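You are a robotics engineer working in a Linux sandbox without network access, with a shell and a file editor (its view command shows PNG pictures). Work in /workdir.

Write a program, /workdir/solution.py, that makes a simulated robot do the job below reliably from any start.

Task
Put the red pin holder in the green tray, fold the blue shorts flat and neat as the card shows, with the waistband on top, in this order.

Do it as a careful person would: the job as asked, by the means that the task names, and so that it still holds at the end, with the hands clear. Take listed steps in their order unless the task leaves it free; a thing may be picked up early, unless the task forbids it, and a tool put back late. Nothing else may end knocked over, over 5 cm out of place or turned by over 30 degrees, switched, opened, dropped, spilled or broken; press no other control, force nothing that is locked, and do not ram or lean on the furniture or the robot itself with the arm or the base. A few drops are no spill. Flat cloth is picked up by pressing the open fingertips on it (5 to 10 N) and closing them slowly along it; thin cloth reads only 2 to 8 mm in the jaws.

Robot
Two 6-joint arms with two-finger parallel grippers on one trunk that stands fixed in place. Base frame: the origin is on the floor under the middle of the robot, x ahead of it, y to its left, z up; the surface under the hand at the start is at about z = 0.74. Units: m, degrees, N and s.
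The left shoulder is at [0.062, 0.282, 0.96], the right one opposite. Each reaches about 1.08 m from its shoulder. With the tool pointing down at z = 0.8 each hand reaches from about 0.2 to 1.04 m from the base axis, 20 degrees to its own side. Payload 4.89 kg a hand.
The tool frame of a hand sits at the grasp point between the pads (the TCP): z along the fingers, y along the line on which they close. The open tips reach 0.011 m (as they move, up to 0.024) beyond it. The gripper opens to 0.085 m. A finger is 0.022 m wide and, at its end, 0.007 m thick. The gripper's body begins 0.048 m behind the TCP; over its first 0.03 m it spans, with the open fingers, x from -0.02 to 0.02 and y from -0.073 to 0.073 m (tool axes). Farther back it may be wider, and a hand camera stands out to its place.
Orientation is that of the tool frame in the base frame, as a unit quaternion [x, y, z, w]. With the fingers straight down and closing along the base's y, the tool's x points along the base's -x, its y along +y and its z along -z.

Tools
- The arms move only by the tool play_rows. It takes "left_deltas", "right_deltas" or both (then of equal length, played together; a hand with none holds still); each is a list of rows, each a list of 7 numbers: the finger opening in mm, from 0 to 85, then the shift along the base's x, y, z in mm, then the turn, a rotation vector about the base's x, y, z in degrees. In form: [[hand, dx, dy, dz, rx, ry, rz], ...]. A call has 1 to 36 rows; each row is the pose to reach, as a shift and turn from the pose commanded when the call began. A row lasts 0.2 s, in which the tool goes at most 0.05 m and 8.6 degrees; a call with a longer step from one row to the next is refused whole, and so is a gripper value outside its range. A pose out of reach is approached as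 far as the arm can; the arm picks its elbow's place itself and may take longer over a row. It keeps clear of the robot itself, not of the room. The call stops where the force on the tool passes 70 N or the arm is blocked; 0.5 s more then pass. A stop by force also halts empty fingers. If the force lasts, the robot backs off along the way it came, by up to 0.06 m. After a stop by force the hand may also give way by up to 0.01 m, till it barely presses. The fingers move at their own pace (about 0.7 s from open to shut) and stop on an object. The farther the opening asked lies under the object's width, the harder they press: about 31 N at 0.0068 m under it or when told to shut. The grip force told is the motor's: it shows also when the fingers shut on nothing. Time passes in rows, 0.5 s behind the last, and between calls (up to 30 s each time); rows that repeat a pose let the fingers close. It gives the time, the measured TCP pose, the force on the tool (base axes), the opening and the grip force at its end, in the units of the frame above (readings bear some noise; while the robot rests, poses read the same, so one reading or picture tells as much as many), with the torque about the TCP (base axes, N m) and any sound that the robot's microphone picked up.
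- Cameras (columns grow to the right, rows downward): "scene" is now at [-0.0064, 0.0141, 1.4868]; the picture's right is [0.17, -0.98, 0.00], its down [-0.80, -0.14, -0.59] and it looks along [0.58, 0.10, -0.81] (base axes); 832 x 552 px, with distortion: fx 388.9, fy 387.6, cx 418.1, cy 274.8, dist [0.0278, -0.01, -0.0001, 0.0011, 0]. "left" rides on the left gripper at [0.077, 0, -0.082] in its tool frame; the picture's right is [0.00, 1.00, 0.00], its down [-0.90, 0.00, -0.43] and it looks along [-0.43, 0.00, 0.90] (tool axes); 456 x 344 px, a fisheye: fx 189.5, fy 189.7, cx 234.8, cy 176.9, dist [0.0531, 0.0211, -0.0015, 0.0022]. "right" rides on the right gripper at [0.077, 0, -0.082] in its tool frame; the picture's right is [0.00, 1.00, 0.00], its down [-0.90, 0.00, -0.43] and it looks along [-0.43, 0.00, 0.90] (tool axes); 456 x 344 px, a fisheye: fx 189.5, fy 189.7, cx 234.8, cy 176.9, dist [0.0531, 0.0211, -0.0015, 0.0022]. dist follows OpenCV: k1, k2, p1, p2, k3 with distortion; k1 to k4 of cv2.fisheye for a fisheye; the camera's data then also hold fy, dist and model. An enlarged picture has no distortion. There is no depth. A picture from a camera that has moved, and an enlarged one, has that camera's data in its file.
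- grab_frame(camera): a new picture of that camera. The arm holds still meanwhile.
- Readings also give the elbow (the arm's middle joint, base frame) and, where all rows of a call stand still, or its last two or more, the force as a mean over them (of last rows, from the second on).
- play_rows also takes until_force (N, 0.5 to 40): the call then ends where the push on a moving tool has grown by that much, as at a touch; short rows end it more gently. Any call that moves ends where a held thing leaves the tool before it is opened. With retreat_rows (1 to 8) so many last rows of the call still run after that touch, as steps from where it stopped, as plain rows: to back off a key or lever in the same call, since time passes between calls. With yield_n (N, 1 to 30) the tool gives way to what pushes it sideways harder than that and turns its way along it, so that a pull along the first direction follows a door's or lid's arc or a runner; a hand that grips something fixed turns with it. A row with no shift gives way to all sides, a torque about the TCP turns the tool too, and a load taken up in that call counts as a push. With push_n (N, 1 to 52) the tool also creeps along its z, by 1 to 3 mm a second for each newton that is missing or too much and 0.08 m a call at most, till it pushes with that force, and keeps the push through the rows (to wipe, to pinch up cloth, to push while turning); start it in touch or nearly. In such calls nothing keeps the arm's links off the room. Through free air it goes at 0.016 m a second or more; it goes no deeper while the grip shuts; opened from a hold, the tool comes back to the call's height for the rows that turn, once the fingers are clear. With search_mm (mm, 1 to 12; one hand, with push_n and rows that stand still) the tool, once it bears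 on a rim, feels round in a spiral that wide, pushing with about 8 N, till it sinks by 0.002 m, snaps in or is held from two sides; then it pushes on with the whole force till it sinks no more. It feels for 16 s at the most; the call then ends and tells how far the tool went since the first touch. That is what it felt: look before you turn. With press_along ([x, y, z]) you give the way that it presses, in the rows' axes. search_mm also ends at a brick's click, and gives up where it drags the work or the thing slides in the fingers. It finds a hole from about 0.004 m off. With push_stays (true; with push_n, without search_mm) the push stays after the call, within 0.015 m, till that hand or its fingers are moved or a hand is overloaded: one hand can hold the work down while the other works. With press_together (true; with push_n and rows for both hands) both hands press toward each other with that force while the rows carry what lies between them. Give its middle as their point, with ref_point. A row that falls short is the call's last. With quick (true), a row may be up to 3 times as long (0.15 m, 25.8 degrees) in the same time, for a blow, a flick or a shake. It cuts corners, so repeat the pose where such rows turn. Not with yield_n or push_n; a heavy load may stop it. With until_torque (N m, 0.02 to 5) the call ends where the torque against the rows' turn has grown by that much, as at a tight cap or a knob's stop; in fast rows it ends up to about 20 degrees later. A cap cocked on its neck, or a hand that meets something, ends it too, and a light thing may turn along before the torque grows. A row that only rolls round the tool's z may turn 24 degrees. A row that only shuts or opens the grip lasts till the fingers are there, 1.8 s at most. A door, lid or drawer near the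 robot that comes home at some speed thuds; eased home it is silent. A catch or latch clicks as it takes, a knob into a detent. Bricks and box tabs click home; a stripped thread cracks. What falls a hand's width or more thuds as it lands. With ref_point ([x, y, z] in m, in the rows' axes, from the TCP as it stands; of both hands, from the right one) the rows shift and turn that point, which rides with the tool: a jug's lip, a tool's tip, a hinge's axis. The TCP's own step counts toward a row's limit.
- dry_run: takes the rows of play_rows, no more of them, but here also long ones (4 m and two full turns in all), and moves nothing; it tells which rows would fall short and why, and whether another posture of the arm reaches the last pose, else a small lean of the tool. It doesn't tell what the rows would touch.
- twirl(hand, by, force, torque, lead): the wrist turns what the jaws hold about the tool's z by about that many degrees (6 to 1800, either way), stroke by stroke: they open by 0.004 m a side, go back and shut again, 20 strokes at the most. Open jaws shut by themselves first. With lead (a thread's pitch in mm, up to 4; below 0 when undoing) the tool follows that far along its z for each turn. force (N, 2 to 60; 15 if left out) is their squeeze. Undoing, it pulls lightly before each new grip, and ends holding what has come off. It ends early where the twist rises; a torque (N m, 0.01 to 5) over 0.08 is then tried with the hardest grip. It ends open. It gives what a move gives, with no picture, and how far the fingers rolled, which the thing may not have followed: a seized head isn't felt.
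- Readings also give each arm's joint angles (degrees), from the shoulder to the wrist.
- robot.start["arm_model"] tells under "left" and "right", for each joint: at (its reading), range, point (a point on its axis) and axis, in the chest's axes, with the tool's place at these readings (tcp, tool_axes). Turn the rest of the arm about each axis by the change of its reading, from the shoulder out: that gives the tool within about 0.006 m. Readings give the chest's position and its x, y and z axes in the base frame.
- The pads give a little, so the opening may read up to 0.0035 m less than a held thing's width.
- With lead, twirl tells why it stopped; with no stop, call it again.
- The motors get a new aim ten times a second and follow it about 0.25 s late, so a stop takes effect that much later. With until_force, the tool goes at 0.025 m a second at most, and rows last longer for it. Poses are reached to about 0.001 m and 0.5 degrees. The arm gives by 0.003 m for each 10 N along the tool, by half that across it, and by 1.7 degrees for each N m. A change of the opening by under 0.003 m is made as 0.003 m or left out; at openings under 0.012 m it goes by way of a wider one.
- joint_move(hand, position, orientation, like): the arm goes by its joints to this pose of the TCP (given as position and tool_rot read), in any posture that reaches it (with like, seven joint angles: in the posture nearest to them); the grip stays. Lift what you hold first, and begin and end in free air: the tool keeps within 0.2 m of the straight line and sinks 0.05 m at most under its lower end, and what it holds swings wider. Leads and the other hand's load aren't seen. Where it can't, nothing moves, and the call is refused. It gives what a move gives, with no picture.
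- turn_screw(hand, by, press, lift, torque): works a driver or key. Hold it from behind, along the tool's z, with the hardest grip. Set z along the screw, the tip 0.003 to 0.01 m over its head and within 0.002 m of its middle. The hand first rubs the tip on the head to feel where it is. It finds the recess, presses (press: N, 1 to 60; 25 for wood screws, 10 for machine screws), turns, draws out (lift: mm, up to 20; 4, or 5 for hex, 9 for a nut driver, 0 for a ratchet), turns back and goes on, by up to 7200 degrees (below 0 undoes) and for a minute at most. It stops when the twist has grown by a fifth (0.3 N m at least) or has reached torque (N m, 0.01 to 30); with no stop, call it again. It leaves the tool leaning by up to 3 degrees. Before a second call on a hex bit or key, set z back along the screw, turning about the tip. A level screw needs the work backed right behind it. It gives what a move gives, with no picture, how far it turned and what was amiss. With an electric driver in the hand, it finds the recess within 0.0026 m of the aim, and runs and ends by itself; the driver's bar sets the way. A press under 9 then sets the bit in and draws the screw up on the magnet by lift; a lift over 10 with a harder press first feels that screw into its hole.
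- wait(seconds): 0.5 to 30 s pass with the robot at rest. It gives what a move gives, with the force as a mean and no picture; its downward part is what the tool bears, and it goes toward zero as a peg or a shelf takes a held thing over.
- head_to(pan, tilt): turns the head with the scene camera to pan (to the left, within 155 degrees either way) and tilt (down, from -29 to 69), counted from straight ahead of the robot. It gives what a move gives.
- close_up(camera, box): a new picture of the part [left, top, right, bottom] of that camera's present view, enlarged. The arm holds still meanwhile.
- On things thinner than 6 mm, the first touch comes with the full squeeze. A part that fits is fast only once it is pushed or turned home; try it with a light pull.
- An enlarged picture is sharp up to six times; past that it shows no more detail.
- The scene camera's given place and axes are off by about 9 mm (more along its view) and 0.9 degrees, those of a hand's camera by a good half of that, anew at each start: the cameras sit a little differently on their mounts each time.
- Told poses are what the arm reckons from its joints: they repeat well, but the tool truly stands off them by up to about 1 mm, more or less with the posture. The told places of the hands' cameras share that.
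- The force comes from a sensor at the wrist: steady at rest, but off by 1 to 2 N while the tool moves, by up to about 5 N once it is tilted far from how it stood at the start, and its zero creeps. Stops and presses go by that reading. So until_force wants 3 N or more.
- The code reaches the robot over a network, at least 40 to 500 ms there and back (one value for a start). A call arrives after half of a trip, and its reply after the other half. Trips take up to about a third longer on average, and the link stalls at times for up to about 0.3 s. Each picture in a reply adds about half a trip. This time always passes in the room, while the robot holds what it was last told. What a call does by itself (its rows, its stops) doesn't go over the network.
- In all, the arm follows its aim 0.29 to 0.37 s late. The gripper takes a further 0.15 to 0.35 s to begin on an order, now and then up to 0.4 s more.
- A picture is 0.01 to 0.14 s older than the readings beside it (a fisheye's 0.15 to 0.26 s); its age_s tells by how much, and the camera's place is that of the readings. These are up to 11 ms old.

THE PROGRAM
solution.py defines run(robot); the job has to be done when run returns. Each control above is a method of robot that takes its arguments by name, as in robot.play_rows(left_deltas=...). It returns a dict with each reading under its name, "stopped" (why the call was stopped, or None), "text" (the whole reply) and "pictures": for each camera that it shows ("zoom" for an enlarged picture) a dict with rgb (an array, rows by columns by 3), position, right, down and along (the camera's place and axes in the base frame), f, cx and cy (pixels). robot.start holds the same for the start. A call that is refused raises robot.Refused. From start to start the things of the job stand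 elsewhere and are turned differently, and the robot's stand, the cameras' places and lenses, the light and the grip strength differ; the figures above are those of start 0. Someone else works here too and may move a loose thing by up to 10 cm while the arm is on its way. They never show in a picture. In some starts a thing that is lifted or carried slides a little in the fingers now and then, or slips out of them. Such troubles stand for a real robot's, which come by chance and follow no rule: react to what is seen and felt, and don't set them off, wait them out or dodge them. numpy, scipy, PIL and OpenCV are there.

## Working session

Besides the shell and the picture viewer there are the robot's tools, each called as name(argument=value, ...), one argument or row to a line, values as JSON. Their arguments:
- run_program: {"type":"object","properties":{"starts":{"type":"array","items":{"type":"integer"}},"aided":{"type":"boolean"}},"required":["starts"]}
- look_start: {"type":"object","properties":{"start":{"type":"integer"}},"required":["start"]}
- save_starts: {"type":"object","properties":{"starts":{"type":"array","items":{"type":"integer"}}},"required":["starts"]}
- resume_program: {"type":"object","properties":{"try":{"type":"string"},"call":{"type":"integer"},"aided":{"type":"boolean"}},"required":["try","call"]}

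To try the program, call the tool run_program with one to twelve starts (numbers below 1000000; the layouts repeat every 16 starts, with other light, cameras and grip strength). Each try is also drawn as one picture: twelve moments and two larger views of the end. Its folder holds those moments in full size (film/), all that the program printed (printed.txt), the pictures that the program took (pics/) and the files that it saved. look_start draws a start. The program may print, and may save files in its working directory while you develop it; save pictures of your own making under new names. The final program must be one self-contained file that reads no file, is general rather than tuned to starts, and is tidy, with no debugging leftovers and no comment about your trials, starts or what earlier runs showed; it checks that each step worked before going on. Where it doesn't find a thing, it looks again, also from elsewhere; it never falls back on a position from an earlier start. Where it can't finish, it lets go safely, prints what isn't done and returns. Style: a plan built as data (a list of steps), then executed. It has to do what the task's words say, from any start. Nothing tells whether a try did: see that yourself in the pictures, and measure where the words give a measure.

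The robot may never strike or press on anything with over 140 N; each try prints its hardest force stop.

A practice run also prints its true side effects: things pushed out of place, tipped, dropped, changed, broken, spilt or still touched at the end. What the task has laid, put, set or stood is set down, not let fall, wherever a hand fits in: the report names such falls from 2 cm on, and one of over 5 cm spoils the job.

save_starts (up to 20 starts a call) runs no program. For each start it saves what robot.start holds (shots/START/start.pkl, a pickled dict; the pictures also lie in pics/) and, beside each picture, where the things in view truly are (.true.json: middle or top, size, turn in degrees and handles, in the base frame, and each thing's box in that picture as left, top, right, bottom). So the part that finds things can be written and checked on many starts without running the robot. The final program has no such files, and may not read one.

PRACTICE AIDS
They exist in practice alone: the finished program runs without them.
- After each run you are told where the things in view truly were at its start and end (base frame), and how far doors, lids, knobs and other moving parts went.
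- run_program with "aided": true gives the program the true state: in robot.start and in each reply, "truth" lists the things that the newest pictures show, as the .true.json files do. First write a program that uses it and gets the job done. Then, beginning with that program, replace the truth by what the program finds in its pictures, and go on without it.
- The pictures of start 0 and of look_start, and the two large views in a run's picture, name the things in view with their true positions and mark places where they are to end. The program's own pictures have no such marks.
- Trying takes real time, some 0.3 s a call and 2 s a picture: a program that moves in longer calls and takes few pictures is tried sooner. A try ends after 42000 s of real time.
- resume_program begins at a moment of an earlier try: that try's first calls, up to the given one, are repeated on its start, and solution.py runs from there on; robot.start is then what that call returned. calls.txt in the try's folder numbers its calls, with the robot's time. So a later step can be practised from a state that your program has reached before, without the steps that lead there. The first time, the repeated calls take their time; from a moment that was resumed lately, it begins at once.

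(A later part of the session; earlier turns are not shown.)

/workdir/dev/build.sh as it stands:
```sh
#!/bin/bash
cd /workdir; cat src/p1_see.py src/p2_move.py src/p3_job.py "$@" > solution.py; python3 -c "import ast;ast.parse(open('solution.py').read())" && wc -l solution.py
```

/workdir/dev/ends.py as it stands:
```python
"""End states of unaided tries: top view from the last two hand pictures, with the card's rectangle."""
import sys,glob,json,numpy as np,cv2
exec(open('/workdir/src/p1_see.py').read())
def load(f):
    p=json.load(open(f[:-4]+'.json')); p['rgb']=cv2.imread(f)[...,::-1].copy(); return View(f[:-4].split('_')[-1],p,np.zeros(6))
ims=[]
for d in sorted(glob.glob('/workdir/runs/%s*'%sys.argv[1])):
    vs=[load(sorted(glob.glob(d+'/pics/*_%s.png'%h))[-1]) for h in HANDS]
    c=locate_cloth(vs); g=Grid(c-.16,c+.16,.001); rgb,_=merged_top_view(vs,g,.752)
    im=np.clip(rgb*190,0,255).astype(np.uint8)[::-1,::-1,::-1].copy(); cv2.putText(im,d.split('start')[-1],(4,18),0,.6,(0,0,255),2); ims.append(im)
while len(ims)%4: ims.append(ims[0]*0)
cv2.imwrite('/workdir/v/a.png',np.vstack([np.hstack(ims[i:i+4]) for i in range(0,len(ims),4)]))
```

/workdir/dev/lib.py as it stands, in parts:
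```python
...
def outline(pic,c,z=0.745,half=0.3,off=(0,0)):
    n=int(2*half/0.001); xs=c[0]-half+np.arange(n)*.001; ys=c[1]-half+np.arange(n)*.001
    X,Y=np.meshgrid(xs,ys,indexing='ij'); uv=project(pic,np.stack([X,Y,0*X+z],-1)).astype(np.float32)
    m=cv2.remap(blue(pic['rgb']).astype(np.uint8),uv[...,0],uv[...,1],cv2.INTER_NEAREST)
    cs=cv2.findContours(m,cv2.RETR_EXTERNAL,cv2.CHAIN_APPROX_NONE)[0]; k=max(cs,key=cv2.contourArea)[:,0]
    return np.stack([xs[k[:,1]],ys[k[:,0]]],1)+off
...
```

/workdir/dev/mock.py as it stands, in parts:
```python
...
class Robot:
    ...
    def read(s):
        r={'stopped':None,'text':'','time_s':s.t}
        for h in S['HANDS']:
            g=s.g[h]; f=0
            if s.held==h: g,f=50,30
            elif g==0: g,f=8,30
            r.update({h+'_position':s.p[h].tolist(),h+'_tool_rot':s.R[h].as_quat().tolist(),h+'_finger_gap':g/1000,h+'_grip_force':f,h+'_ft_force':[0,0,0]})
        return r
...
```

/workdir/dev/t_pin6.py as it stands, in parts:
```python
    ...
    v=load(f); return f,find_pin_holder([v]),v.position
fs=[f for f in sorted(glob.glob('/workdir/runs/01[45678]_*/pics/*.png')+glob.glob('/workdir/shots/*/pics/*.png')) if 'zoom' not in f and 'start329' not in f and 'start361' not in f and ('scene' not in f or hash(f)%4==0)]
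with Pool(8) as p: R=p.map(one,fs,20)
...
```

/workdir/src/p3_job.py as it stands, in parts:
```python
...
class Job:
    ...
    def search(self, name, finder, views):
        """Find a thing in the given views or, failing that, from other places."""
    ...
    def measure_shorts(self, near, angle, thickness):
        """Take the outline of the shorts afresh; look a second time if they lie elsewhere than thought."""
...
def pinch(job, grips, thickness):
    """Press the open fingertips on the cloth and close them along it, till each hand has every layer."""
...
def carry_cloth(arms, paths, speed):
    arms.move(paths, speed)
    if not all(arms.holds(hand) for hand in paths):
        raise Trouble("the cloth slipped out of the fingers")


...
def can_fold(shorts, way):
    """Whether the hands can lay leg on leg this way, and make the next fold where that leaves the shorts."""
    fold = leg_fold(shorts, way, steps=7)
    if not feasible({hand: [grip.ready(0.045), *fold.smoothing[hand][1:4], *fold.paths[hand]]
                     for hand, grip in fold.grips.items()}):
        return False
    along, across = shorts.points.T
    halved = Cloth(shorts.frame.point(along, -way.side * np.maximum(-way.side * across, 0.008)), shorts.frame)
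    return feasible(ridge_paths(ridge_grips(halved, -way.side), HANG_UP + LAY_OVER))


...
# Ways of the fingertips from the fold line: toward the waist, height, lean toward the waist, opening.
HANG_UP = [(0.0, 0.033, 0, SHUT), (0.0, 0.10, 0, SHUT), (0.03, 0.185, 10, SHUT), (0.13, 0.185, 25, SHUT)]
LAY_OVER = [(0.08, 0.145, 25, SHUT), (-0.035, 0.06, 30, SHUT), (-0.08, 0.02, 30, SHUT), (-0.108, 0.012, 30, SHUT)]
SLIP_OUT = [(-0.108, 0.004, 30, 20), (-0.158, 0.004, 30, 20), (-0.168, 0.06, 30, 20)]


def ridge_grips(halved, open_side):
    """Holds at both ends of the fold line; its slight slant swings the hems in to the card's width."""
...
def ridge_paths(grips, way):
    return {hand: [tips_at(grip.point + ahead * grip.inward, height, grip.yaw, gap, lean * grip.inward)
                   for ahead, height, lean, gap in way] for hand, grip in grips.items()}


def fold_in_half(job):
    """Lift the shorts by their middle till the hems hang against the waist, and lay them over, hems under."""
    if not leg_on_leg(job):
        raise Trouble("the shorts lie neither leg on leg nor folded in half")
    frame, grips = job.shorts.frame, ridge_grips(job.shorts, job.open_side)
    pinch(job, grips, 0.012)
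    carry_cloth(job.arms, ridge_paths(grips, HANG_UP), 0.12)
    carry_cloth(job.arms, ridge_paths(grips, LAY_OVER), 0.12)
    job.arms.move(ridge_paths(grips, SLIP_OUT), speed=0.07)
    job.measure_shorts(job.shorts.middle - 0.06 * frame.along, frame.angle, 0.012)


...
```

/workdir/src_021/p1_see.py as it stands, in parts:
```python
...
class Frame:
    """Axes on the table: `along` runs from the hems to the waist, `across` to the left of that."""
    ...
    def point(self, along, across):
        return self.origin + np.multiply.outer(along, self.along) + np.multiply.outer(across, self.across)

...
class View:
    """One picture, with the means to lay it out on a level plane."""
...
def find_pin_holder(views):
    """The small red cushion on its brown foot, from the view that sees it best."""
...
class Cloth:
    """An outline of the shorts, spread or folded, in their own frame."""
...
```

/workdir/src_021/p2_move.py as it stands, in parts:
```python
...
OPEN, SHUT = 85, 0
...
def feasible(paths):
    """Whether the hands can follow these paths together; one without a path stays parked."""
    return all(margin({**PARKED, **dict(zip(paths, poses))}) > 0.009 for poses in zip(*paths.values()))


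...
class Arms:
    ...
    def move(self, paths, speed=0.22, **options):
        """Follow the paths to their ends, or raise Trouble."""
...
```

View /workdir/v/a.png

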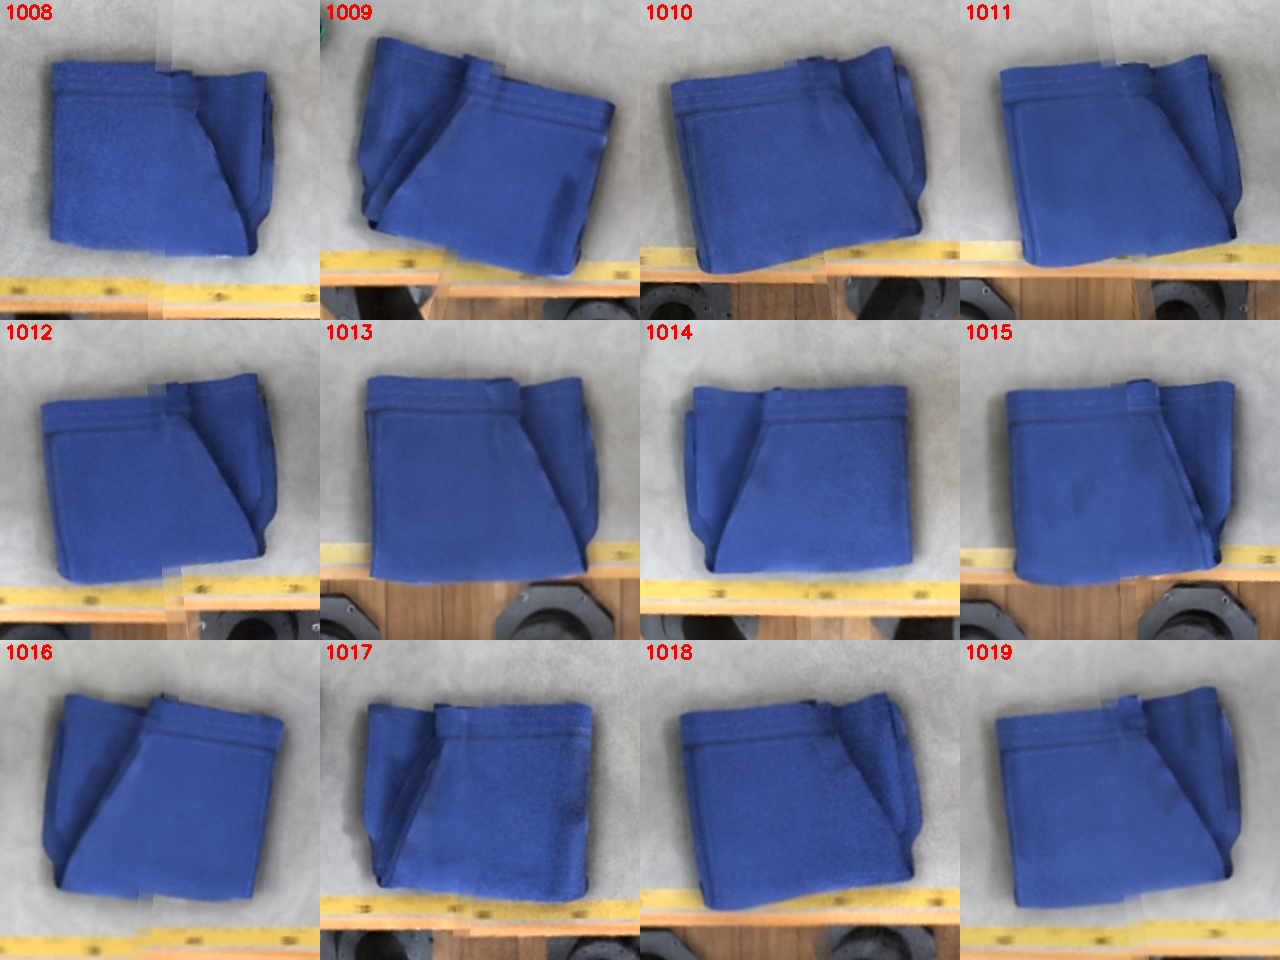

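View /workdir/runs/024_start1011/film.png

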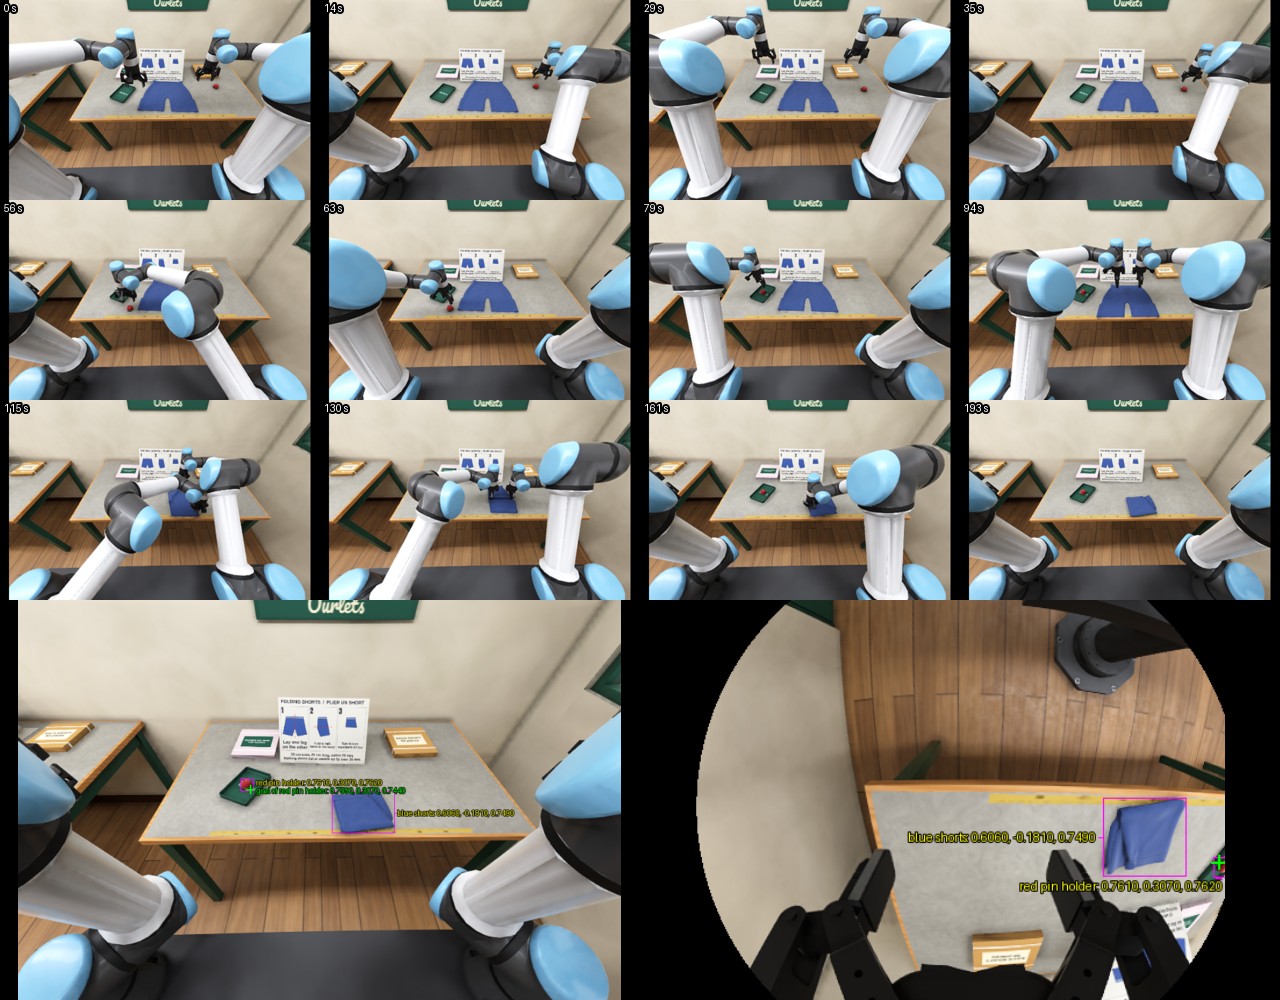

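```bash
cd /workdir; cp -r src src_024; python3 - <<'EOF'
p=open('src/p3_job.py').read()
p=p.replace('''HANG_UP = [(0.0, 0.033, 0, SHUT), (0.0, 0.10, 0, SHUT), (0.03, 0.185, 10, SHUT), (0.13, 0.185, 25, SHUT)]
''','''LIFT = [(0.0, 0.033, 0, SHUT), (0.0, 0.10, 0, SHUT), (0.03, 0.185, 10, SHUT)]
HANG_UP = [(0.13, 0.185, 25, SHUT)]
''')
p=p.replace('''SLIP_OUT = [(-0.108, 0.004, 30, 20), (-0.158, 0.004, 30, 20), (-0.168, 0.06, 30, 20)]
''','''SLIP_OUT = [(-0.108, 0.004, 30, 20), (-0.158, 0.004, 30, 20), (-0.168, 0.06, 30, 20)]
LAYING_ROOM = 0.225             # the table that these ways need in front of the fold line
''')
p=p.replace("ridge_grips(halved, -way.side), HANG_UP + LAY_OVER))","ridge_grips(halved, -way.side), LIFT + HANG_UP + LAY_OVER))")
p=p.replace('''def fold_in_half(job):
''','''def further(way, distance):
    return [(ahead + distance, *rest) for ahead, *rest in way]


def laying_offset(grips, table_edge):
    """How much further from the table's edge to lay the shorts over, as far as the arms reach."""
    lacking = np.clip(table_edge + LAYING_ROOM - min(grip.point[0] for grip in grips.values()), 0, 0.04)
    return next((offset for offset in np.linspace(lacking, 0, 5)
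                 if feasible(ridge_paths(grips, further(HANG_UP, offset)))), 0)


def fold_in_half(job):
''')
p=p.replace('''    pinch(job, grips, 0.012)
    carry_cloth(job.arms, ridge_paths(grips, HANG_UP), 0.12)
    carry_cloth(job.arms, ridge_paths(grips, LAY_OVER), 0.12)
    job.arms.move(ridge_paths(grips, SLIP_OUT), speed=0.07)
    job.measure_shorts(job.shorts.middle - 0.06 * frame.along, frame.angle, 0.012)
''','''    offset = laying_offset(grips, job.table_edge)
    pinch(job, grips, 0.012)
    carry_cloth(job.arms, ridge_paths(grips, LIFT + further(HANG_UP, offset)), 0.12)
    carry_cloth(job.arms, ridge_paths(grips, further(LAY_OVER, offset)), 0.12)
    job.arms.move(ridge_paths(grips, further(SLIP_OUT, offset)), speed=0.07)
    job.measure_shorts(job.shorts.middle + (offset - 0.07) * frame.along, frame.angle, 0.012)
''')
open('src/p3_job.py','w').write(p)
EOF
cat > dev/t_off.py <<'EOF'
import glob,json,re,numpy as np
exec(''.join(open('/workdir/src/'+f).read() for f in ('p1_see.py','p2_move.py','p3_job.py')))
for d in sorted(glob.glob('/workdir/runs/02[13]_*'),key=lambda s:int(s.split('start')[-1])%16):
    g={s['step'][:4]:s for s in map(json.loads,open(d+'/steps.jsonl'))}; r=g['lay ']
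    edge=float(re.search(r'edge ([\d.]+)',open(d+'/log.txt').read()).group(1))
    c=Cloth(np.array(r['outline']),Frame(r['origin'],r['angle'])); G=ridge_grips(c,r['open_side']); x=min(g_.point[0] for g_ in G.values())
    o=laying_offset(G,edge); w0=np.array(g['look']['outline'])[:,0].max()
    print(d[-3:],'layout',int(d[-3:])%16,'edge %.3f lacking %.3f offset %.3f; waist slid back %.3f'%(edge,edge+LAYING_ROOM-x,o,w0-c.outline[:,0].max()))
EOF
python3 dev/t_off.py; cat dev/layouts.py | head -30
```

```text
720 layout 0 edge 0.348 lacking 0.029 offset 0.029; waist slid back -0.008
704 layout 0 edge 0.348 lacking 0.028 offset 0.028; waist slid back -0.007
705 layout 1 edge 0.397 lacking 0.044 offset 0.040; waist slid back 0.001
722 layout 2 edge 0.400 lacking 0.029 offset 0.029; waist slid back 0.068
723 layout 3 edge 0.498 lacking 0.040 offset 0.040; waist slid back 0.051
707 layout 3 edge 0.495 lacking 0.045 offset 0.040; waist slid back 0.058
708 layout 4 edge 0.450 lacking 0.043 offset 0.040; waist slid back 0.084
724 layout 4 edge 0.448 lacking 0.042 offset 0.040; waist slid back 0.085
709 layout 5 edge 0.545 lacking 0.043 offset 0.040; waist slid back 0.040
710 layout 6 edge 0.345 lacking 0.042 offset 0.040; waist slid back 0.009
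727 layout 7 edge 0.542 lacking 0.040 offset 0.040; waist slid back 0.003
711 layout 7 edge 0.547 lacking 0.041 offset 0.040; waist slid back -0.000
728 layout 8 edge 0.348 lacking -0.011 offset 0.000; waist slid back 0.002
729 layout 9 edge 0.448 lacking 0.039 offset 0.039; waist slid back 0.079
714 layout 10 edge 0.547 lacking 0.042 offset 0.040; waist slid back 0.083
731 layout 11 edge 0.397 lacking 0.039 offset 0.039; waist slid back 0.056
700 layout 12 edge 0.448 lacking 0.044 offset 0.040; waist slid back 0.074
716 layout 12 edge 0.448 lacking 0.045 offset 0.040; waist slid back 0.078
717 layout 13 edge 0.448 lacking 0.038 offset 0.038; waist slid back 0.064
701 layout 13 edge 0.448 lacking 0.042 offset 0.040; waist slid back 0.067
702 layout 14 edge 0.500 lacking 0.040 offset 0.040; waist slid back 0.057
718 layout 14 edge 0.498 lacking 0.039 offset 0.039; waist slid back 0.053
719 layout 15 edge 0.498 lacking 0.044 offset 0.040; waist slid back 0.025
703 layout 15 edge 0.498 lacking 0.045 offset 0.040; waist slid back 0.026
import json,numpy as np
EDGE=[.335,.37,.36,.495,.41,.535,.335,.53,.325,.43,.52,.375,.425,.44,.49,.495]
def layout(i):
    t=json.load(open(f'/workdir/shots/{i}/pics/000_scene.true.json'))['things']
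    c=np.array([x for x in t if x['name']=='blue shorts'][0]['own_corners'])[:,:2]
    hem=(c[0]+c[1])/2; v=c[0]-c[1]; v/=np.linalg.norm(v); u=np.array([v[1],-v[0]])
    pin=[x for x in t if x['name']=='red pin holder'][0]['centre']
    tray=[x for x in t if x['name']=='green tray' and 'centre' in x][0]
    return dict(hem=hem,u=u,v=v,phi=np.degrees(np.arctan2(u[1],u[0])),pin=pin,tray=tray['centre'],tray_yaw=tray['yaw'],edge=EDGE[i])
```

```bash
cd /workdir; python3 - <<'EOF'
import json,glob,numpy as np
seen={}
for f in glob.glob('shots/*/pics/*.true.json')+glob.glob('runs/02*/pics/*.true.json'):
    k=int(f.split('/')[1].split('start')[-1])%16
    if k in seen: continue
    for t in json.load(open(f))['things']:
        if t['name']=='folding card' and 'centre' in t: seen[k]=t
back={0:-.008,1:0,2:.068,3:.051,4:.084,5:.04,6:.009,7:0,8:0,9:.079,10:.083,11:.056,12:.074,13:.064,14:.053,15:.025}
for k in sorted(seen):
    s=[x for x in json.load(open(f'shots/{k}/pics/000_scene.true.json'))['things'] if x['name']=='blue shorts'][0]
    t=seen[k]; print(k,t['centre'],t.get('size'),t.get('tilt'),'card middle - waist after slide %.3f'%(t['centre'][0]-s['neck'][0]+back[k]))
EOF
```

```text
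0 [0.881, 0.085, 0.873] [0.42, 0.193, 0.265] 0 card middle - waist after slide 0.143
6 [0.917, -0.087, 0.873] [0.42, 0.193, 0.265] 0 card middle - waist after slide 0.196
8 [0.891, -0.136, 0.873] [0.42, 0.193, 0.265] 0 card middle - waist after slide 0.119
11 [0.97, 0.047, 0.873] [0.42, 0.193, 0.265] 0 card middle - waist after slide 0.206
```

```bash
cd /workdir; sed -i 's/^LAYING_ROOM = 0.225 /LAYING_ROOM = 0.215 /; s/for grip in grips.values()), 0, 0.04)/for grip in grips.values()), 0, 0.03)/; s/np.linspace(lacking, 0, 5)/np.linspace(lacking, 0, 4)/' src/p3_job.py; dev/build.sh; awk 'length>120' solution.py; python3 dev/mock.py 2>&1 | grep -c "^Done"; grep -n "LAYING_ROOM\|lacking" solution.py
```

```text
1127 solution.py
16
1014:LAYING_ROOM = 0.215             # the table that these ways need in front of the fold line
1039:    lacking = np.clip(table_edge + LAYING_ROOM - min(grip.point[0] for grip in grips.values()), 0, 0.03)
1040:    return next((offset for offset in np.linspace(lacking, 0, 4)
```

run_program(
  starts=[1020,1021,1022,1023,1024,1025,1026,1027,1029,1031,1032,1034],
  aided=false,
)

```text
start 1020: the program ran to its end; ended at 173 s after 74 calls; force stops 0; side effects: none; picture: runs/025_start1020/film.png
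truly, at the start (base frame, m): red pin holder middle [0.829, -0.295, 0.758], turned 56.0 degrees; green tray top [0.641, 0.367, 0.744], turned -72.0 degrees; blue shorts middle [0.695, -0.057, 0.743], its own corners (two of the hem, then the upper outer ends) [[0.551, 0.207, 0.748], [0.481, -0.268, 0.748], [0.854, -0.23, 0.748], [0.896, 0.059, 0.752]], the middle of its top edge [0.876, -0.084, 0.742], 100% lying open; green tray middle [0.641, 0.367, 0.752], turned -72.0 degrees
truly, at the end (base frame, m): red pin holder middle [0.643, 0.37, 0.762], turned 56.0 degrees; green tray top [0.641, 0.367, 0.744], turned -72.0 degrees; blue shorts middle [0.591, 0.067, 0.749], its own corners (two of the hem, then the upper outer ends) [[0.709, 0.159, 0.75], [0.685, 0.17, 0.743], [0.689, 0.085, 0.764], [0.695, 0.088, 0.749]], the middle of its top edge [0.663, -0.053, 0.753], 31% lying open
Done: the folded shorts are 0.227 m wide and 0.197 m long.

start 1021: the program ran to its end; ended at 151 s after 63 calls; force stops 0; side effects: none; picture: runs/025_start1021/film.png
truly, at the start (base frame, m): red pin holder middle [0.583, -0.306, 0.758], turned 96.0 degrees; green tray top [0.617, 0.427, 0.744], turned -70.0 degrees; blue shorts middle [0.703, 0.031, 0.743], its own corners (two of the hem, then the upper outer ends) [[0.505, 0.257, 0.748], [0.54, -0.222, 0.748], [0.896, -0.103, 0.748], [0.874, 0.188, 0.752]], the middle of its top edge [0.886, 0.044, 0.742], 100% lying open; green tray middle [0.617, 0.427, 0.752], turned -70.0 degrees
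truly, at the end (base frame, m): red pin holder middle [0.621, 0.43, 0.762], turned 99.0 degrees; green tray top [0.617, 0.427, 0.744], turned -70.0 degrees; blue shorts middle [0.606, -0.086, 0.749], its own corners (two of the hem, then the upper outer ends) [[0.679, -0.192, 0.741], [0.708, -0.205, 0.75], [0.707, -0.126, 0.749], [0.692, -0.123, 0.762]], the middle of its top edge [0.698, 0.013, 0.752], 31% lying open; green tray middle [0.617, 0.427, 0.752], turned -70.0 degrees
Done: the folded shorts are 0.225 m wide and 0.200 m long.

start 1022: the program ran to its end; ended at 170 s after 74 calls; force stops 0; side effects: none; picture: runs/025_start1022/film.png
truly, at the start (base frame, m): red pin holder middle [0.818, -0.18, 0.758], turned -12.0 degrees; green tray top [0.816, 0.411, 0.744], turned -90.0 degrees; blue shorts middle [0.751, 0.074, 0.743], its own corners (two of the hem, then the upper outer ends) [[0.565, 0.31, 0.748], [0.574, -0.169, 0.748], [0.936, -0.07, 0.748], [0.93, 0.222, 0.751]], the middle of its top edge [0.934, 0.078, 0.742], 100% lying open; green tray middle [0.816, 0.411, 0.752], turned -90.0 degrees
truly, at the end (base frame, m): red pin holder middle [0.82, 0.409, 0.762], turned -13.0 degrees; green tray top [0.816, 0.411, 0.744], turned -90.0 degrees; blue shorts middle [0.64, 0.174, 0.749], its own corners (two of the hem, then the upper outer ends) [[0.749, 0.272, 0.751], [0.722, 0.285, 0.747], [0.739, 0.216, 0.765], [0.743, 0.199, 0.748]], the middle of its top edge [0.726, 0.07, 0.757], 31% lying open
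Done: the folded shorts are 0.227 m wide and 0.202 m long.

start 1023: the program ran to its end; ended at 180 s after 87 calls; force stops 0; side effects: none; picture: runs/025_start1023/film.png
truly, at the start (base frame, m): red pin holder middle [0.884, -0.362, 0.758], turned 19.0 degrees; green tray top [0.705, 0.488, 0.744], turned -76.0 degrees; blue shorts middle [0.71, 0.141, 0.743], its own corners (two of the hem, then the upper outer ends) [[0.519, 0.373, 0.748], [0.539, -0.106, 0.748], [0.899, 0.001, 0.748], [0.886, 0.293, 0.752]], the middle of its top edge [0.893, 0.149, 0.742], 100% lying open; green tray middle [0.705, 0.488, 0.752], turned -76.0 degrees
truly, at the end (base frame, m): red pin holder middle [0.709, 0.488, 0.762], turned 22.0 degrees; green tray top [0.705, 0.488, 0.744], turned -76.0 degrees; blue shorts middle [0.627, 0.185, 0.749], its own corners (two of the hem, then the upper outer ends) [[0.728, 0.298, 0.747], [0.699, 0.303, 0.742], [0.716, 0.221, 0.764], [0.727, 0.218, 0.749]], the middle of its top edge [0.719, 0.088, 0.757], 32% lying open; green tray middle [0.705, 0.488, 0.752], turned -76.0 degrees
put the pin holder in the tray: a move was stopped (stopped in row 2 (right hand): the held thing left the tool; the commanded pose is now the measured one)
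Done: the folded shorts are 0.230 m wide and 0.199 m long.

start 1024: the program ran to its end; ended at 145 s after 56 calls; force stops 0; side effects: none; picture: runs/025_start1024/film.png
truly, at the start (base frame, m): red pin holder middle [0.605, -0.266, 0.758], turned -45.0 degrees; green tray top [0.486, 0.463, 0.744], turned -79.0 degrees; blue shorts middle [0.547, 0.08, 0.743], its own corners (two of the hem, then the upper outer ends) [[0.366, 0.32, 0.748], [0.365, -0.16, 0.748], [0.729, -0.068, 0.748], [0.729, 0.224, 0.752]], the middle of its top edge [0.73, 0.08, 0.742], 100% lying open; green tray middle [0.486, 0.463, 0.752], turned -79.0 degrees; folding card middle [0.881, 0.085, 0.873], turned -89.0 degrees; tissue paper pack middle [0.935, 0.51, 0.752], turned -92.0 degrees
truly, at the end (base frame, m): red pin holder middle [0.491, 0.461, 0.762], turned -45.0 degrees; green tray top [0.486, 0.463, 0.744], turned -79.0 degrees; blue shorts middle [0.512, -0.031, 0.749], its own corners (two of the hem, then the upper outer ends) [[0.59, -0.154, 0.747], [0.609, -0.145, 0.754], [0.609, -0.065, 0.748], [0.603, -0.068, 0.763]], the middle of its top edge [0.602, 0.068, 0.755], 31% lying open; green tray middle [0.486, 0.463, 0.752], turned -79.0 degrees
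Done: the folded shorts are 0.231 m wide and 0.194 m long.

start 1025: the program ran to its end; ended at 160 s after 68 calls; force stops 0; side effects: none; picture: runs/025_start1025/film.png
truly, at the start (base frame, m): red pin holder middle [0.81, -0.385, 0.758], turned 114.0 degrees; green tray top [0.689, 0.296, 0.744], turned -57.0 degrees; blue shorts middle [0.584, -0.073, 0.743], its own corners (two of the hem, then the upper outer ends) [[0.414, 0.175, 0.748], [0.392, -0.304, 0.748], [0.759, -0.229, 0.748], [0.773, 0.063, 0.752]], the middle of its top edge [0.767, -0.082, 0.742], 100% lying open; green tray middle [0.689, 0.296, 0.752], turned -57.0 degrees
truly, at the end (base frame, m): red pin holder middle [0.691, 0.296, 0.762], turned 114.0 degrees; green tray top [0.689, 0.296, 0.744], turned -57.0 degrees; blue shorts middle [0.526, 0.032, 0.749], its own corners (two of the hem, then the upper outer ends) [[0.639, 0.138, 0.744], [0.604, 0.136, 0.741], [0.62, 0.068, 0.763], [0.632, 0.069, 0.75]], the middle of its top edge [0.617, -0.074, 0.752], 31% lying open
Done: the folded shorts are 0.217 m wide and 0.203 m long.

start 1026: the program ran to its end; ended at 186 s after 86 calls; force stops 0; side effects: none; picture: runs/025_start1026/film.png
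truly, at the start (base frame, m): red pin holder middle [0.71, -0.298, 0.758], turned 135.0 degrees; green tray top [0.666, 0.484, 0.744], turned -55.0 degrees; blue shorts middle [0.678, 0.059, 0.743], its own corners (two of the hem, then the upper outer ends) [[0.492, 0.295, 0.748], [0.502, -0.185, 0.748], [0.864, -0.085, 0.748], [0.857, 0.207, 0.752]], the middle of its top edge [0.861, 0.063, 0.742], 100% lying open; green tray middle [0.666, 0.484, 0.752], turned -55.0 degrees; tissue paper pack middle [0.985, 0.51, 0.752], turned -92.0 degrees
truly, at the end (base frame, m): red pin holder middle [0.669, 0.484, 0.762], turned 136.0 degrees; green tray top [0.666, 0.484, 0.744], turned -55.0 degrees; blue shorts middle [0.539, -0.045, 0.749], its own corners (two of the hem, then the upper outer ends) [[0.627, -0.153, 0.746], [0.649, -0.141, 0.755], [0.642, -0.069, 0.747], [0.635, -0.077, 0.759]], the middle of its top edge [0.622, 0.061, 0.757], 31% lying open; green tray middle [0.666, 0.484, 0.752], turned -55.0 degrees
put the pin holder in the tray: the fingers missed the pin holder
Done: the folded shorts are 0.227 m wide and 0.202 m long.

start 1027: the program ran to its end; ended at 180 s after 86 calls; force stops 0; side effects: none; picture: runs/025_start1027/film.png
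truly, at the start (base frame, m): red pin holder middle [0.834, -0.552, 0.758], turned -67.0 degrees; green tray top [0.759, 0.307, 0.744], turned -115.0 degrees; blue shorts middle [0.737, -0.089, 0.743], its own corners (two of the hem, then the upper outer ends) [[0.569, 0.16, 0.748], [0.543, -0.318, 0.748], [0.91, -0.245, 0.753], [0.924, 0.045, 0.758]], the middle of its top edge [0.918, -0.099, 0.749], 100% lying open; green tray middle [0.759, 0.307, 0.752], turned -115.0 degrees
truly, at the end (base frame, m): red pin holder middle [0.762, 0.306, 0.762], turned -75.0 degrees; green tray top [0.759, 0.307, 0.744], turned -115.0 degrees; blue shorts middle [0.655, -0.185, 0.749], its own corners (two of the hem, then the upper outer ends) [[0.737, -0.308, 0.747], [0.761, -0.294, 0.751], [0.753, -0.21, 0.748], [0.746, -0.211, 0.762]], the middle of its top edge [0.735, -0.077, 0.754], 32% lying open
put the pin holder in the tray: the fingers missed the pin holder
Done: the folded shorts are 0.235 m wide and 0.193 m long.

start 1029: the program ran to its end; ended at 197 s after 75 calls; force stops 0; side effects: none; picture: runs/025_start1029/film.png
truly, at the start (base frame, m): red pin holder middle [0.879, -0.487, 0.758], turned -41.0 degrees; green tray top [0.83, 0.261, 0.744], turned -107.0 degrees; blue shorts middle [0.77, -0.152, 0.743], its own corners (two of the hem, then the upper outer ends) [[0.572, 0.074, 0.748], [0.607, -0.405, 0.748], [0.963, -0.286, 0.748], [0.941, 0.005, 0.752]], the middle of its top edge [0.953, -0.139, 0.742], 100% lying open; green tray middle [0.83, 0.261, 0.752], turned -107.0 degrees
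truly, at the end (base frame, m): red pin holder middle [0.834, 0.261, 0.762], turned -40.0 degrees; green tray top [0.83, 0.261, 0.744], turned -107.0 degrees; blue shorts middle [0.683, -0.172, 0.749], its own corners (two of the hem, then the upper outer ends) [[0.771, -0.279, 0.747], [0.795, -0.265, 0.754], [0.786, -0.195, 0.747], [0.783, -0.202, 0.759]], the middle of its top edge [0.766, -0.066, 0.758], 32% lying open
Done: the folded shorts are 0.227 m wide and 0.202 m long.

start 1031: the program ran to its end; ended at 182 s after 74 calls; force stops 0; side effects: none; picture: runs/025_start1031/film.png
truly, at the start (base frame, m): red pin holder middle [0.914, -0.33, 0.758], turned 86.0 degrees; green tray top [0.772, 0.423, 0.744], turned -61.0 degrees; blue shorts middle [0.736, -0.026, 0.743], its own corners (two of the hem, then the upper outer ends) [[0.564, 0.221, 0.748], [0.546, -0.259, 0.748], [0.913, -0.18, 0.748], [0.923, 0.112, 0.752]], the middle of its top edge [0.919, -0.033, 0.742], 100% lying open
truly, at the end (base frame, m): red pin holder middle [0.774, 0.425, 0.762], turned 86.0 degrees; green tray top [0.772, 0.423, 0.744], turned -61.0 degrees; blue shorts middle [0.669, -0.146, 0.749], its own corners (two of the hem, then the upper outer ends) [[0.738, -0.266, 0.741], [0.762, -0.257, 0.749], [0.776, -0.179, 0.744], [0.764, -0.185, 0.759]], the middle of its top edge [0.767, -0.047, 0.754], 32% lying open
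Done: the folded shorts are 0.227 m wide and 0.204 m long.

start 1032: the program ran to its end; ended at 143 s after 56 calls; force stops 0; side effects: none; picture: runs/025_start1032/film.png
truly, at the start (base frame, m): red pin holder middle [0.69, -0.43, 0.758], turned -101.0 degrees; green tray top [0.524, 0.309, 0.744], turned -98.0 degrees; blue shorts middle [0.589, -0.093, 0.743], its own corners (two of the hem, then the upper outer ends) [[0.425, 0.159, 0.748], [0.392, -0.32, 0.748], [0.761, -0.253, 0.748], [0.781, 0.038, 0.752]], the middle of its top edge [0.772, -0.106, 0.742], 100% lying open; green tray middle [0.524, 0.309, 0.752], turned -98.0 degrees; tissue paper pack middle [0.935, 0.31, 0.752], turned -92.0 degrees; paper bag pack middle [0.935, -0.51, 0.755], turned -88.0 degrees; folding card middle [0.891, -0.136, 0.873], turned -99.0 degrees
truly, at the end (base frame, m): red pin holder middle [0.529, 0.312, 0.762], turned -101.0 degrees; green tray top [0.524, 0.309, 0.744], turned -98.0 degrees; blue shorts middle [0.511, 0.022, 0.749], its own corners (two of the hem, then the upper outer ends) [[0.621, 0.125, 0.75], [0.595, 0.13, 0.742], [0.609, 0.046, 0.763], [0.616, 0.04, 0.749]], the middle of its top edge [0.589, -0.095, 0.755], 32% lying open
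Done: the folded shorts are 0.227 m wide and 0.199 m long.

start 1034: the program ran to its end; ended at 213 s after 87 calls; force stops 0; side effects: none; picture: runs/025_start1034/film.png
truly, at the start (base frame, m): red pin holder middle [0.933, -0.275, 0.758], turned -171.0 degrees; green tray top [0.823, 0.359, 0.744], turned -81.0 degrees; blue shorts middle [0.823, -0.012, 0.743], its own corners (two of the hem, then the upper outer ends) [[0.642, 0.228, 0.748], [0.642, -0.252, 0.748], [1.006, -0.16, 0.748], [1.005, 0.132, 0.752]], the middle of its top edge [1.006, -0.012, 0.742], 100% lying open; green tray middle [0.823, 0.359, 0.752], turned -81.0 degrees
truly, at the end (base frame, m): red pin holder middle [0.827, 0.361, 0.762], turned -166.0 degrees; green tray top [0.823, 0.359, 0.744], turned -81.0 degrees; blue shorts middle [0.701, -0.176, 0.749], its own corners (two of the hem, then the upper outer ends) [[0.792, -0.284, 0.743], [0.81, -0.273, 0.752], [0.801, -0.198, 0.748], [0.796, -0.208, 0.761]], the middle of its top edge [0.781, -0.071, 0.759], 31% lying open
put the pin holder in the tray: the fingers met something on the way down to the pin holder
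Done: the folded shorts are 0.231 m wide and 0.195 m long.
```

```bash
cd /workdir; python3 dev/ends.py 025
```

```text
(no output)
```

View /workdir/v/a.png

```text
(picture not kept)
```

```bash
cd /workdir; cmp solution.py runs/025_start1020/solution.py && echo "solution.py is the one tried"; cp solution.py solution_025.py
cat > dev/after.py <<'EOF'
"""Pin holder sightings per try, and the card's shift between the first and last film frames."""
import sys,glob,json,numpy as np,cv2
exec(open('/workdir/src/p1_see.py').read())
def load(f):
    p=json.load(open(f[:-4]+'.json')); p['rgb']=cv2.imread(f)[...,::-1].copy(); p.setdefault('model','opencv'); return View(f[:-4].split('_')[-1],p,np.zeros(6))
for d in sorted(glob.glob('/workdir/runs/%s*'%sys.argv[1])):
    if len(open(d+'/printed.txt').read().strip().split('\n'))>1:
        S=[]
        for f in sorted(glob.glob(d+'/pics/*.png'))[3:24]:
            if 'scene' in f: continue
            h=find_pin_holder([load(f)])
            if h is not None: S.append('%s(%.2f,%.2f)%s'%(f.split('/')[-1][:5],*h.middle,'L'*int(h.top.any())))
        print(d[-4:],' '.join(S[:8]))
ims=[]
for d in sorted(glob.glob('/workdir/runs/%s*'%sys.argv[1])):
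    F=sorted(glob.glob(d+'/film/*.png')); a,b=(cv2.imread(f) for f in (F[0],F[-1])); H,W=a.shape[:2]
    m=cv2.addWeighted(a,.5,b,.5,0)[int(.1*H):int(.66*H),int(.25*W):int(.75*W)]; m=cv2.resize(m,(320,220),interpolation=cv2.INTER_AREA); cv2.putText(m,d[-4:],(4,16),0,.55,(0,0,255),2); ims.append(m)
while len(ims)%4: ims.append(ims[0]*0)
cv2.imwrite('/workdir/v/a.png',np.vstack([np.hstack(ims[i:i+4]) for i in range(0,len(ims),4)]))
EOF
python3 dev/after.py 025
```

```text
solution.py is the one tried
1023 004_l(0.87,-0.33) 005_r(0.87,-0.36) 011_r(0.88,-0.36) 024_r(0.86,-0.36) 026_r(0.88,-0.37) 037_r(0.76,-0.13) 041_l(0.76,-0.13) 053_l(0.71,0.49)
1026 004_l(0.71,-0.28) 005_r(0.71,-0.30) 011_r(0.71,-0.30) 022_l(0.77,-0.29) 023_r(0.77,-0.31) 025_r(0.78,-0.31) 036_r(0.68,-0.22) 040_l(0.68,-0.22)
1027 004_l(0.83,-0.56) 005_r(0.83,-0.55) 011_r(0.83,-0.55) 022_r(0.58,0.22) 026_l(0.58,0.22) 037_l(0.57,0.32) 040_l(0.57,0.32) 052_l(0.76,0.30)
1034 004_l(0.93,-0.27) 005_r(0.93,-0.27) 009_r(0.93,-0.28) 012_r(0.93,-0.27) 024_r(0.63,0.29) 028_l(0.63,0.28) 040_l(0.65,0.35) 044_l(0.65,0.35)
```

View /workdir/v/a.png

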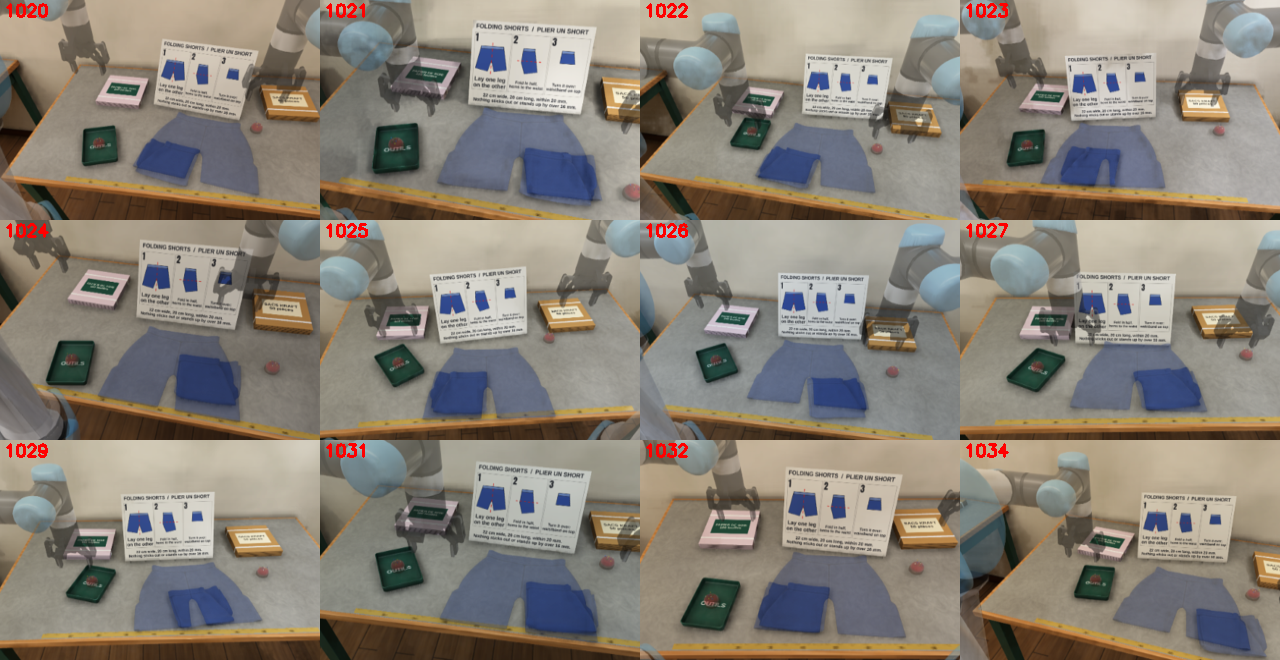

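run_program(
  starts=[1028,1030,1033,1035],
  aided=false,
)

```text
start 1028: the program ran to its end; ended at 147 s after 62 calls; force stops 0; side effects: none; picture: runs/026_start1028/film.png
truly, at the start (base frame, m): red pin holder middle [0.735, -0.261, 0.758], turned -48.0 degrees; green tray top [0.76, 0.371, 0.744], turned -115.0 degrees; blue shorts middle [0.701, 0.002, 0.743], its own corners (two of the hem, then the upper outer ends) [[0.578, 0.276, 0.748], [0.471, -0.192, 0.748], [0.846, -0.182, 0.748], [0.911, 0.103, 0.751]], the middle of its top edge [0.88, -0.038, 0.742], 100% lying open; green tray middle [0.76, 0.371, 0.752], turned -115.0 degrees
truly, at the end (base frame, m): red pin holder middle [0.762, 0.371, 0.762], turned -48.0 degrees; green tray top [0.76, 0.371, 0.744], turned -115.0 degrees; blue shorts middle [0.578, -0.051, 0.749], its own corners (two of the hem, then the upper outer ends) [[0.651, -0.166, 0.741], [0.679, -0.167, 0.745], [0.677, -0.087, 0.748], [0.671, -0.086, 0.762]], the middle of its top edge [0.668, 0.057, 0.752], 31% lying open
Done: the folded shorts are 0.232 m wide and 0.199 m long.

start 1030: the program ran to its end; ended at 186 s after 68 calls; force stops 0; side effects: none; picture: runs/026_start1030/film.png
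truly, at the start (base frame, m): red pin holder middle [0.709, -0.415, 0.758], turned 62.0 degrees; green tray top [0.629, 0.328, 0.744], turned -98.0 degrees; blue shorts middle [0.548, -0.04, 0.743], its own corners (two of the hem, then the upper outer ends) [[0.342, 0.179, 0.748], [0.394, -0.298, 0.748], [0.746, -0.167, 0.748], [0.713, 0.123, 0.752]], the middle of its top edge [0.73, -0.02, 0.742], 100% lying open; green tray middle [0.629, 0.328, 0.752], turned -98.0 degrees; paper bag pack middle [0.935, -0.46, 0.755], turned -88.0 degrees; folding card middle [0.917, -0.087, 0.873], turned -81.0 degrees
truly, at the end (base frame, m): red pin holder middle [0.635, 0.327, 0.762], turned 62.0 degrees; green tray top [0.629, 0.328, 0.744], turned -98.0 degrees; blue shorts middle [0.523, 0.068, 0.749], its own corners (two of the hem, then the upper outer ends) [[0.607, 0.197, 0.751], [0.582, 0.194, 0.742], [0.61, 0.117, 0.761], [0.617, 0.115, 0.749]], the middle of its top edge [0.626, -0.025, 0.756], 32% lying open
Done: the folded shorts are 0.230 m wide and 0.197 m long.

start 1033: the program ran to its end; ended at 166 s after 74 calls; force stops 0; side effects: none; picture: runs/026_start1033/film.png
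truly, at the start (base frame, m): red pin holder middle [0.812, -0.385, 0.758], turned -174.0 degrees; green tray top [0.618, 0.301, 0.744], turned -104.0 degrees; blue shorts middle [0.713, -0.059, 0.743], its own corners (two of the hem, then the upper outer ends) [[0.547, 0.192, 0.748], [0.518, -0.287, 0.748], [0.886, -0.217, 0.748], [0.904, 0.074, 0.751]], the middle of its top edge [0.896, -0.07, 0.742], 100% lying open; green tray middle [0.618, 0.301, 0.752], turned -104.0 degrees
truly, at the end (base frame, m): red pin holder middle [0.622, 0.302, 0.762], turned -172.0 degrees; green tray top [0.618, 0.301, 0.744], turned -104.0 degrees; blue shorts middle [0.613, 0.035, 0.749], its own corners (two of the hem, then the upper outer ends) [[0.722, 0.147, 0.744], [0.689, 0.141, 0.741], [0.692, 0.083, 0.764], [0.717, 0.078, 0.751]], the middle of its top edge [0.71, -0.052, 0.758], 31% lying open
put the pin holder in the tray: the fingers missed the pin holder
Done: the folded shorts are 0.219 m wide and 0.211 m long.

start 1035: the program ran to its end; ended at 158 s after 74 calls; force stops 0; side effects: none; picture: runs/026_start1035/film.png
truly, at the start (base frame, m): red pin holder middle [0.74, -0.312, 0.758], turned -28.0 degrees; green tray top [0.663, 0.395, 0.744], turned -53.0 degrees; blue shorts middle [0.638, 0.025, 0.743], its own corners (two of the hem, then the upper outer ends) [[0.432, 0.244, 0.748], [0.483, -0.233, 0.748], [0.835, -0.103, 0.748], [0.804, 0.188, 0.752]], the middle of its top edge [0.82, 0.044, 0.742], 100% lying open; green tray middle [0.663, 0.395, 0.752], turned -53.0 degrees; paper bag pack middle [0.985, -0.41, 0.755], turned -88.0 degrees
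truly, at the end (base frame, m): red pin holder middle [0.666, 0.394, 0.762], turned -27.0 degrees; green tray top [0.663, 0.395, 0.744], turned -53.0 degrees; blue shorts middle [0.536, -0.099, 0.749], its own corners (two of the hem, then the upper outer ends) [[0.616, -0.206, 0.742], [0.643, -0.199, 0.751], [0.639, -0.133, 0.747], [0.632, -0.139, 0.761]], the middle of its top edge [0.628, 0.0, 0.756], 31% lying open
Done: the folded shorts are 0.225 m wide and 0.201 m long.
```

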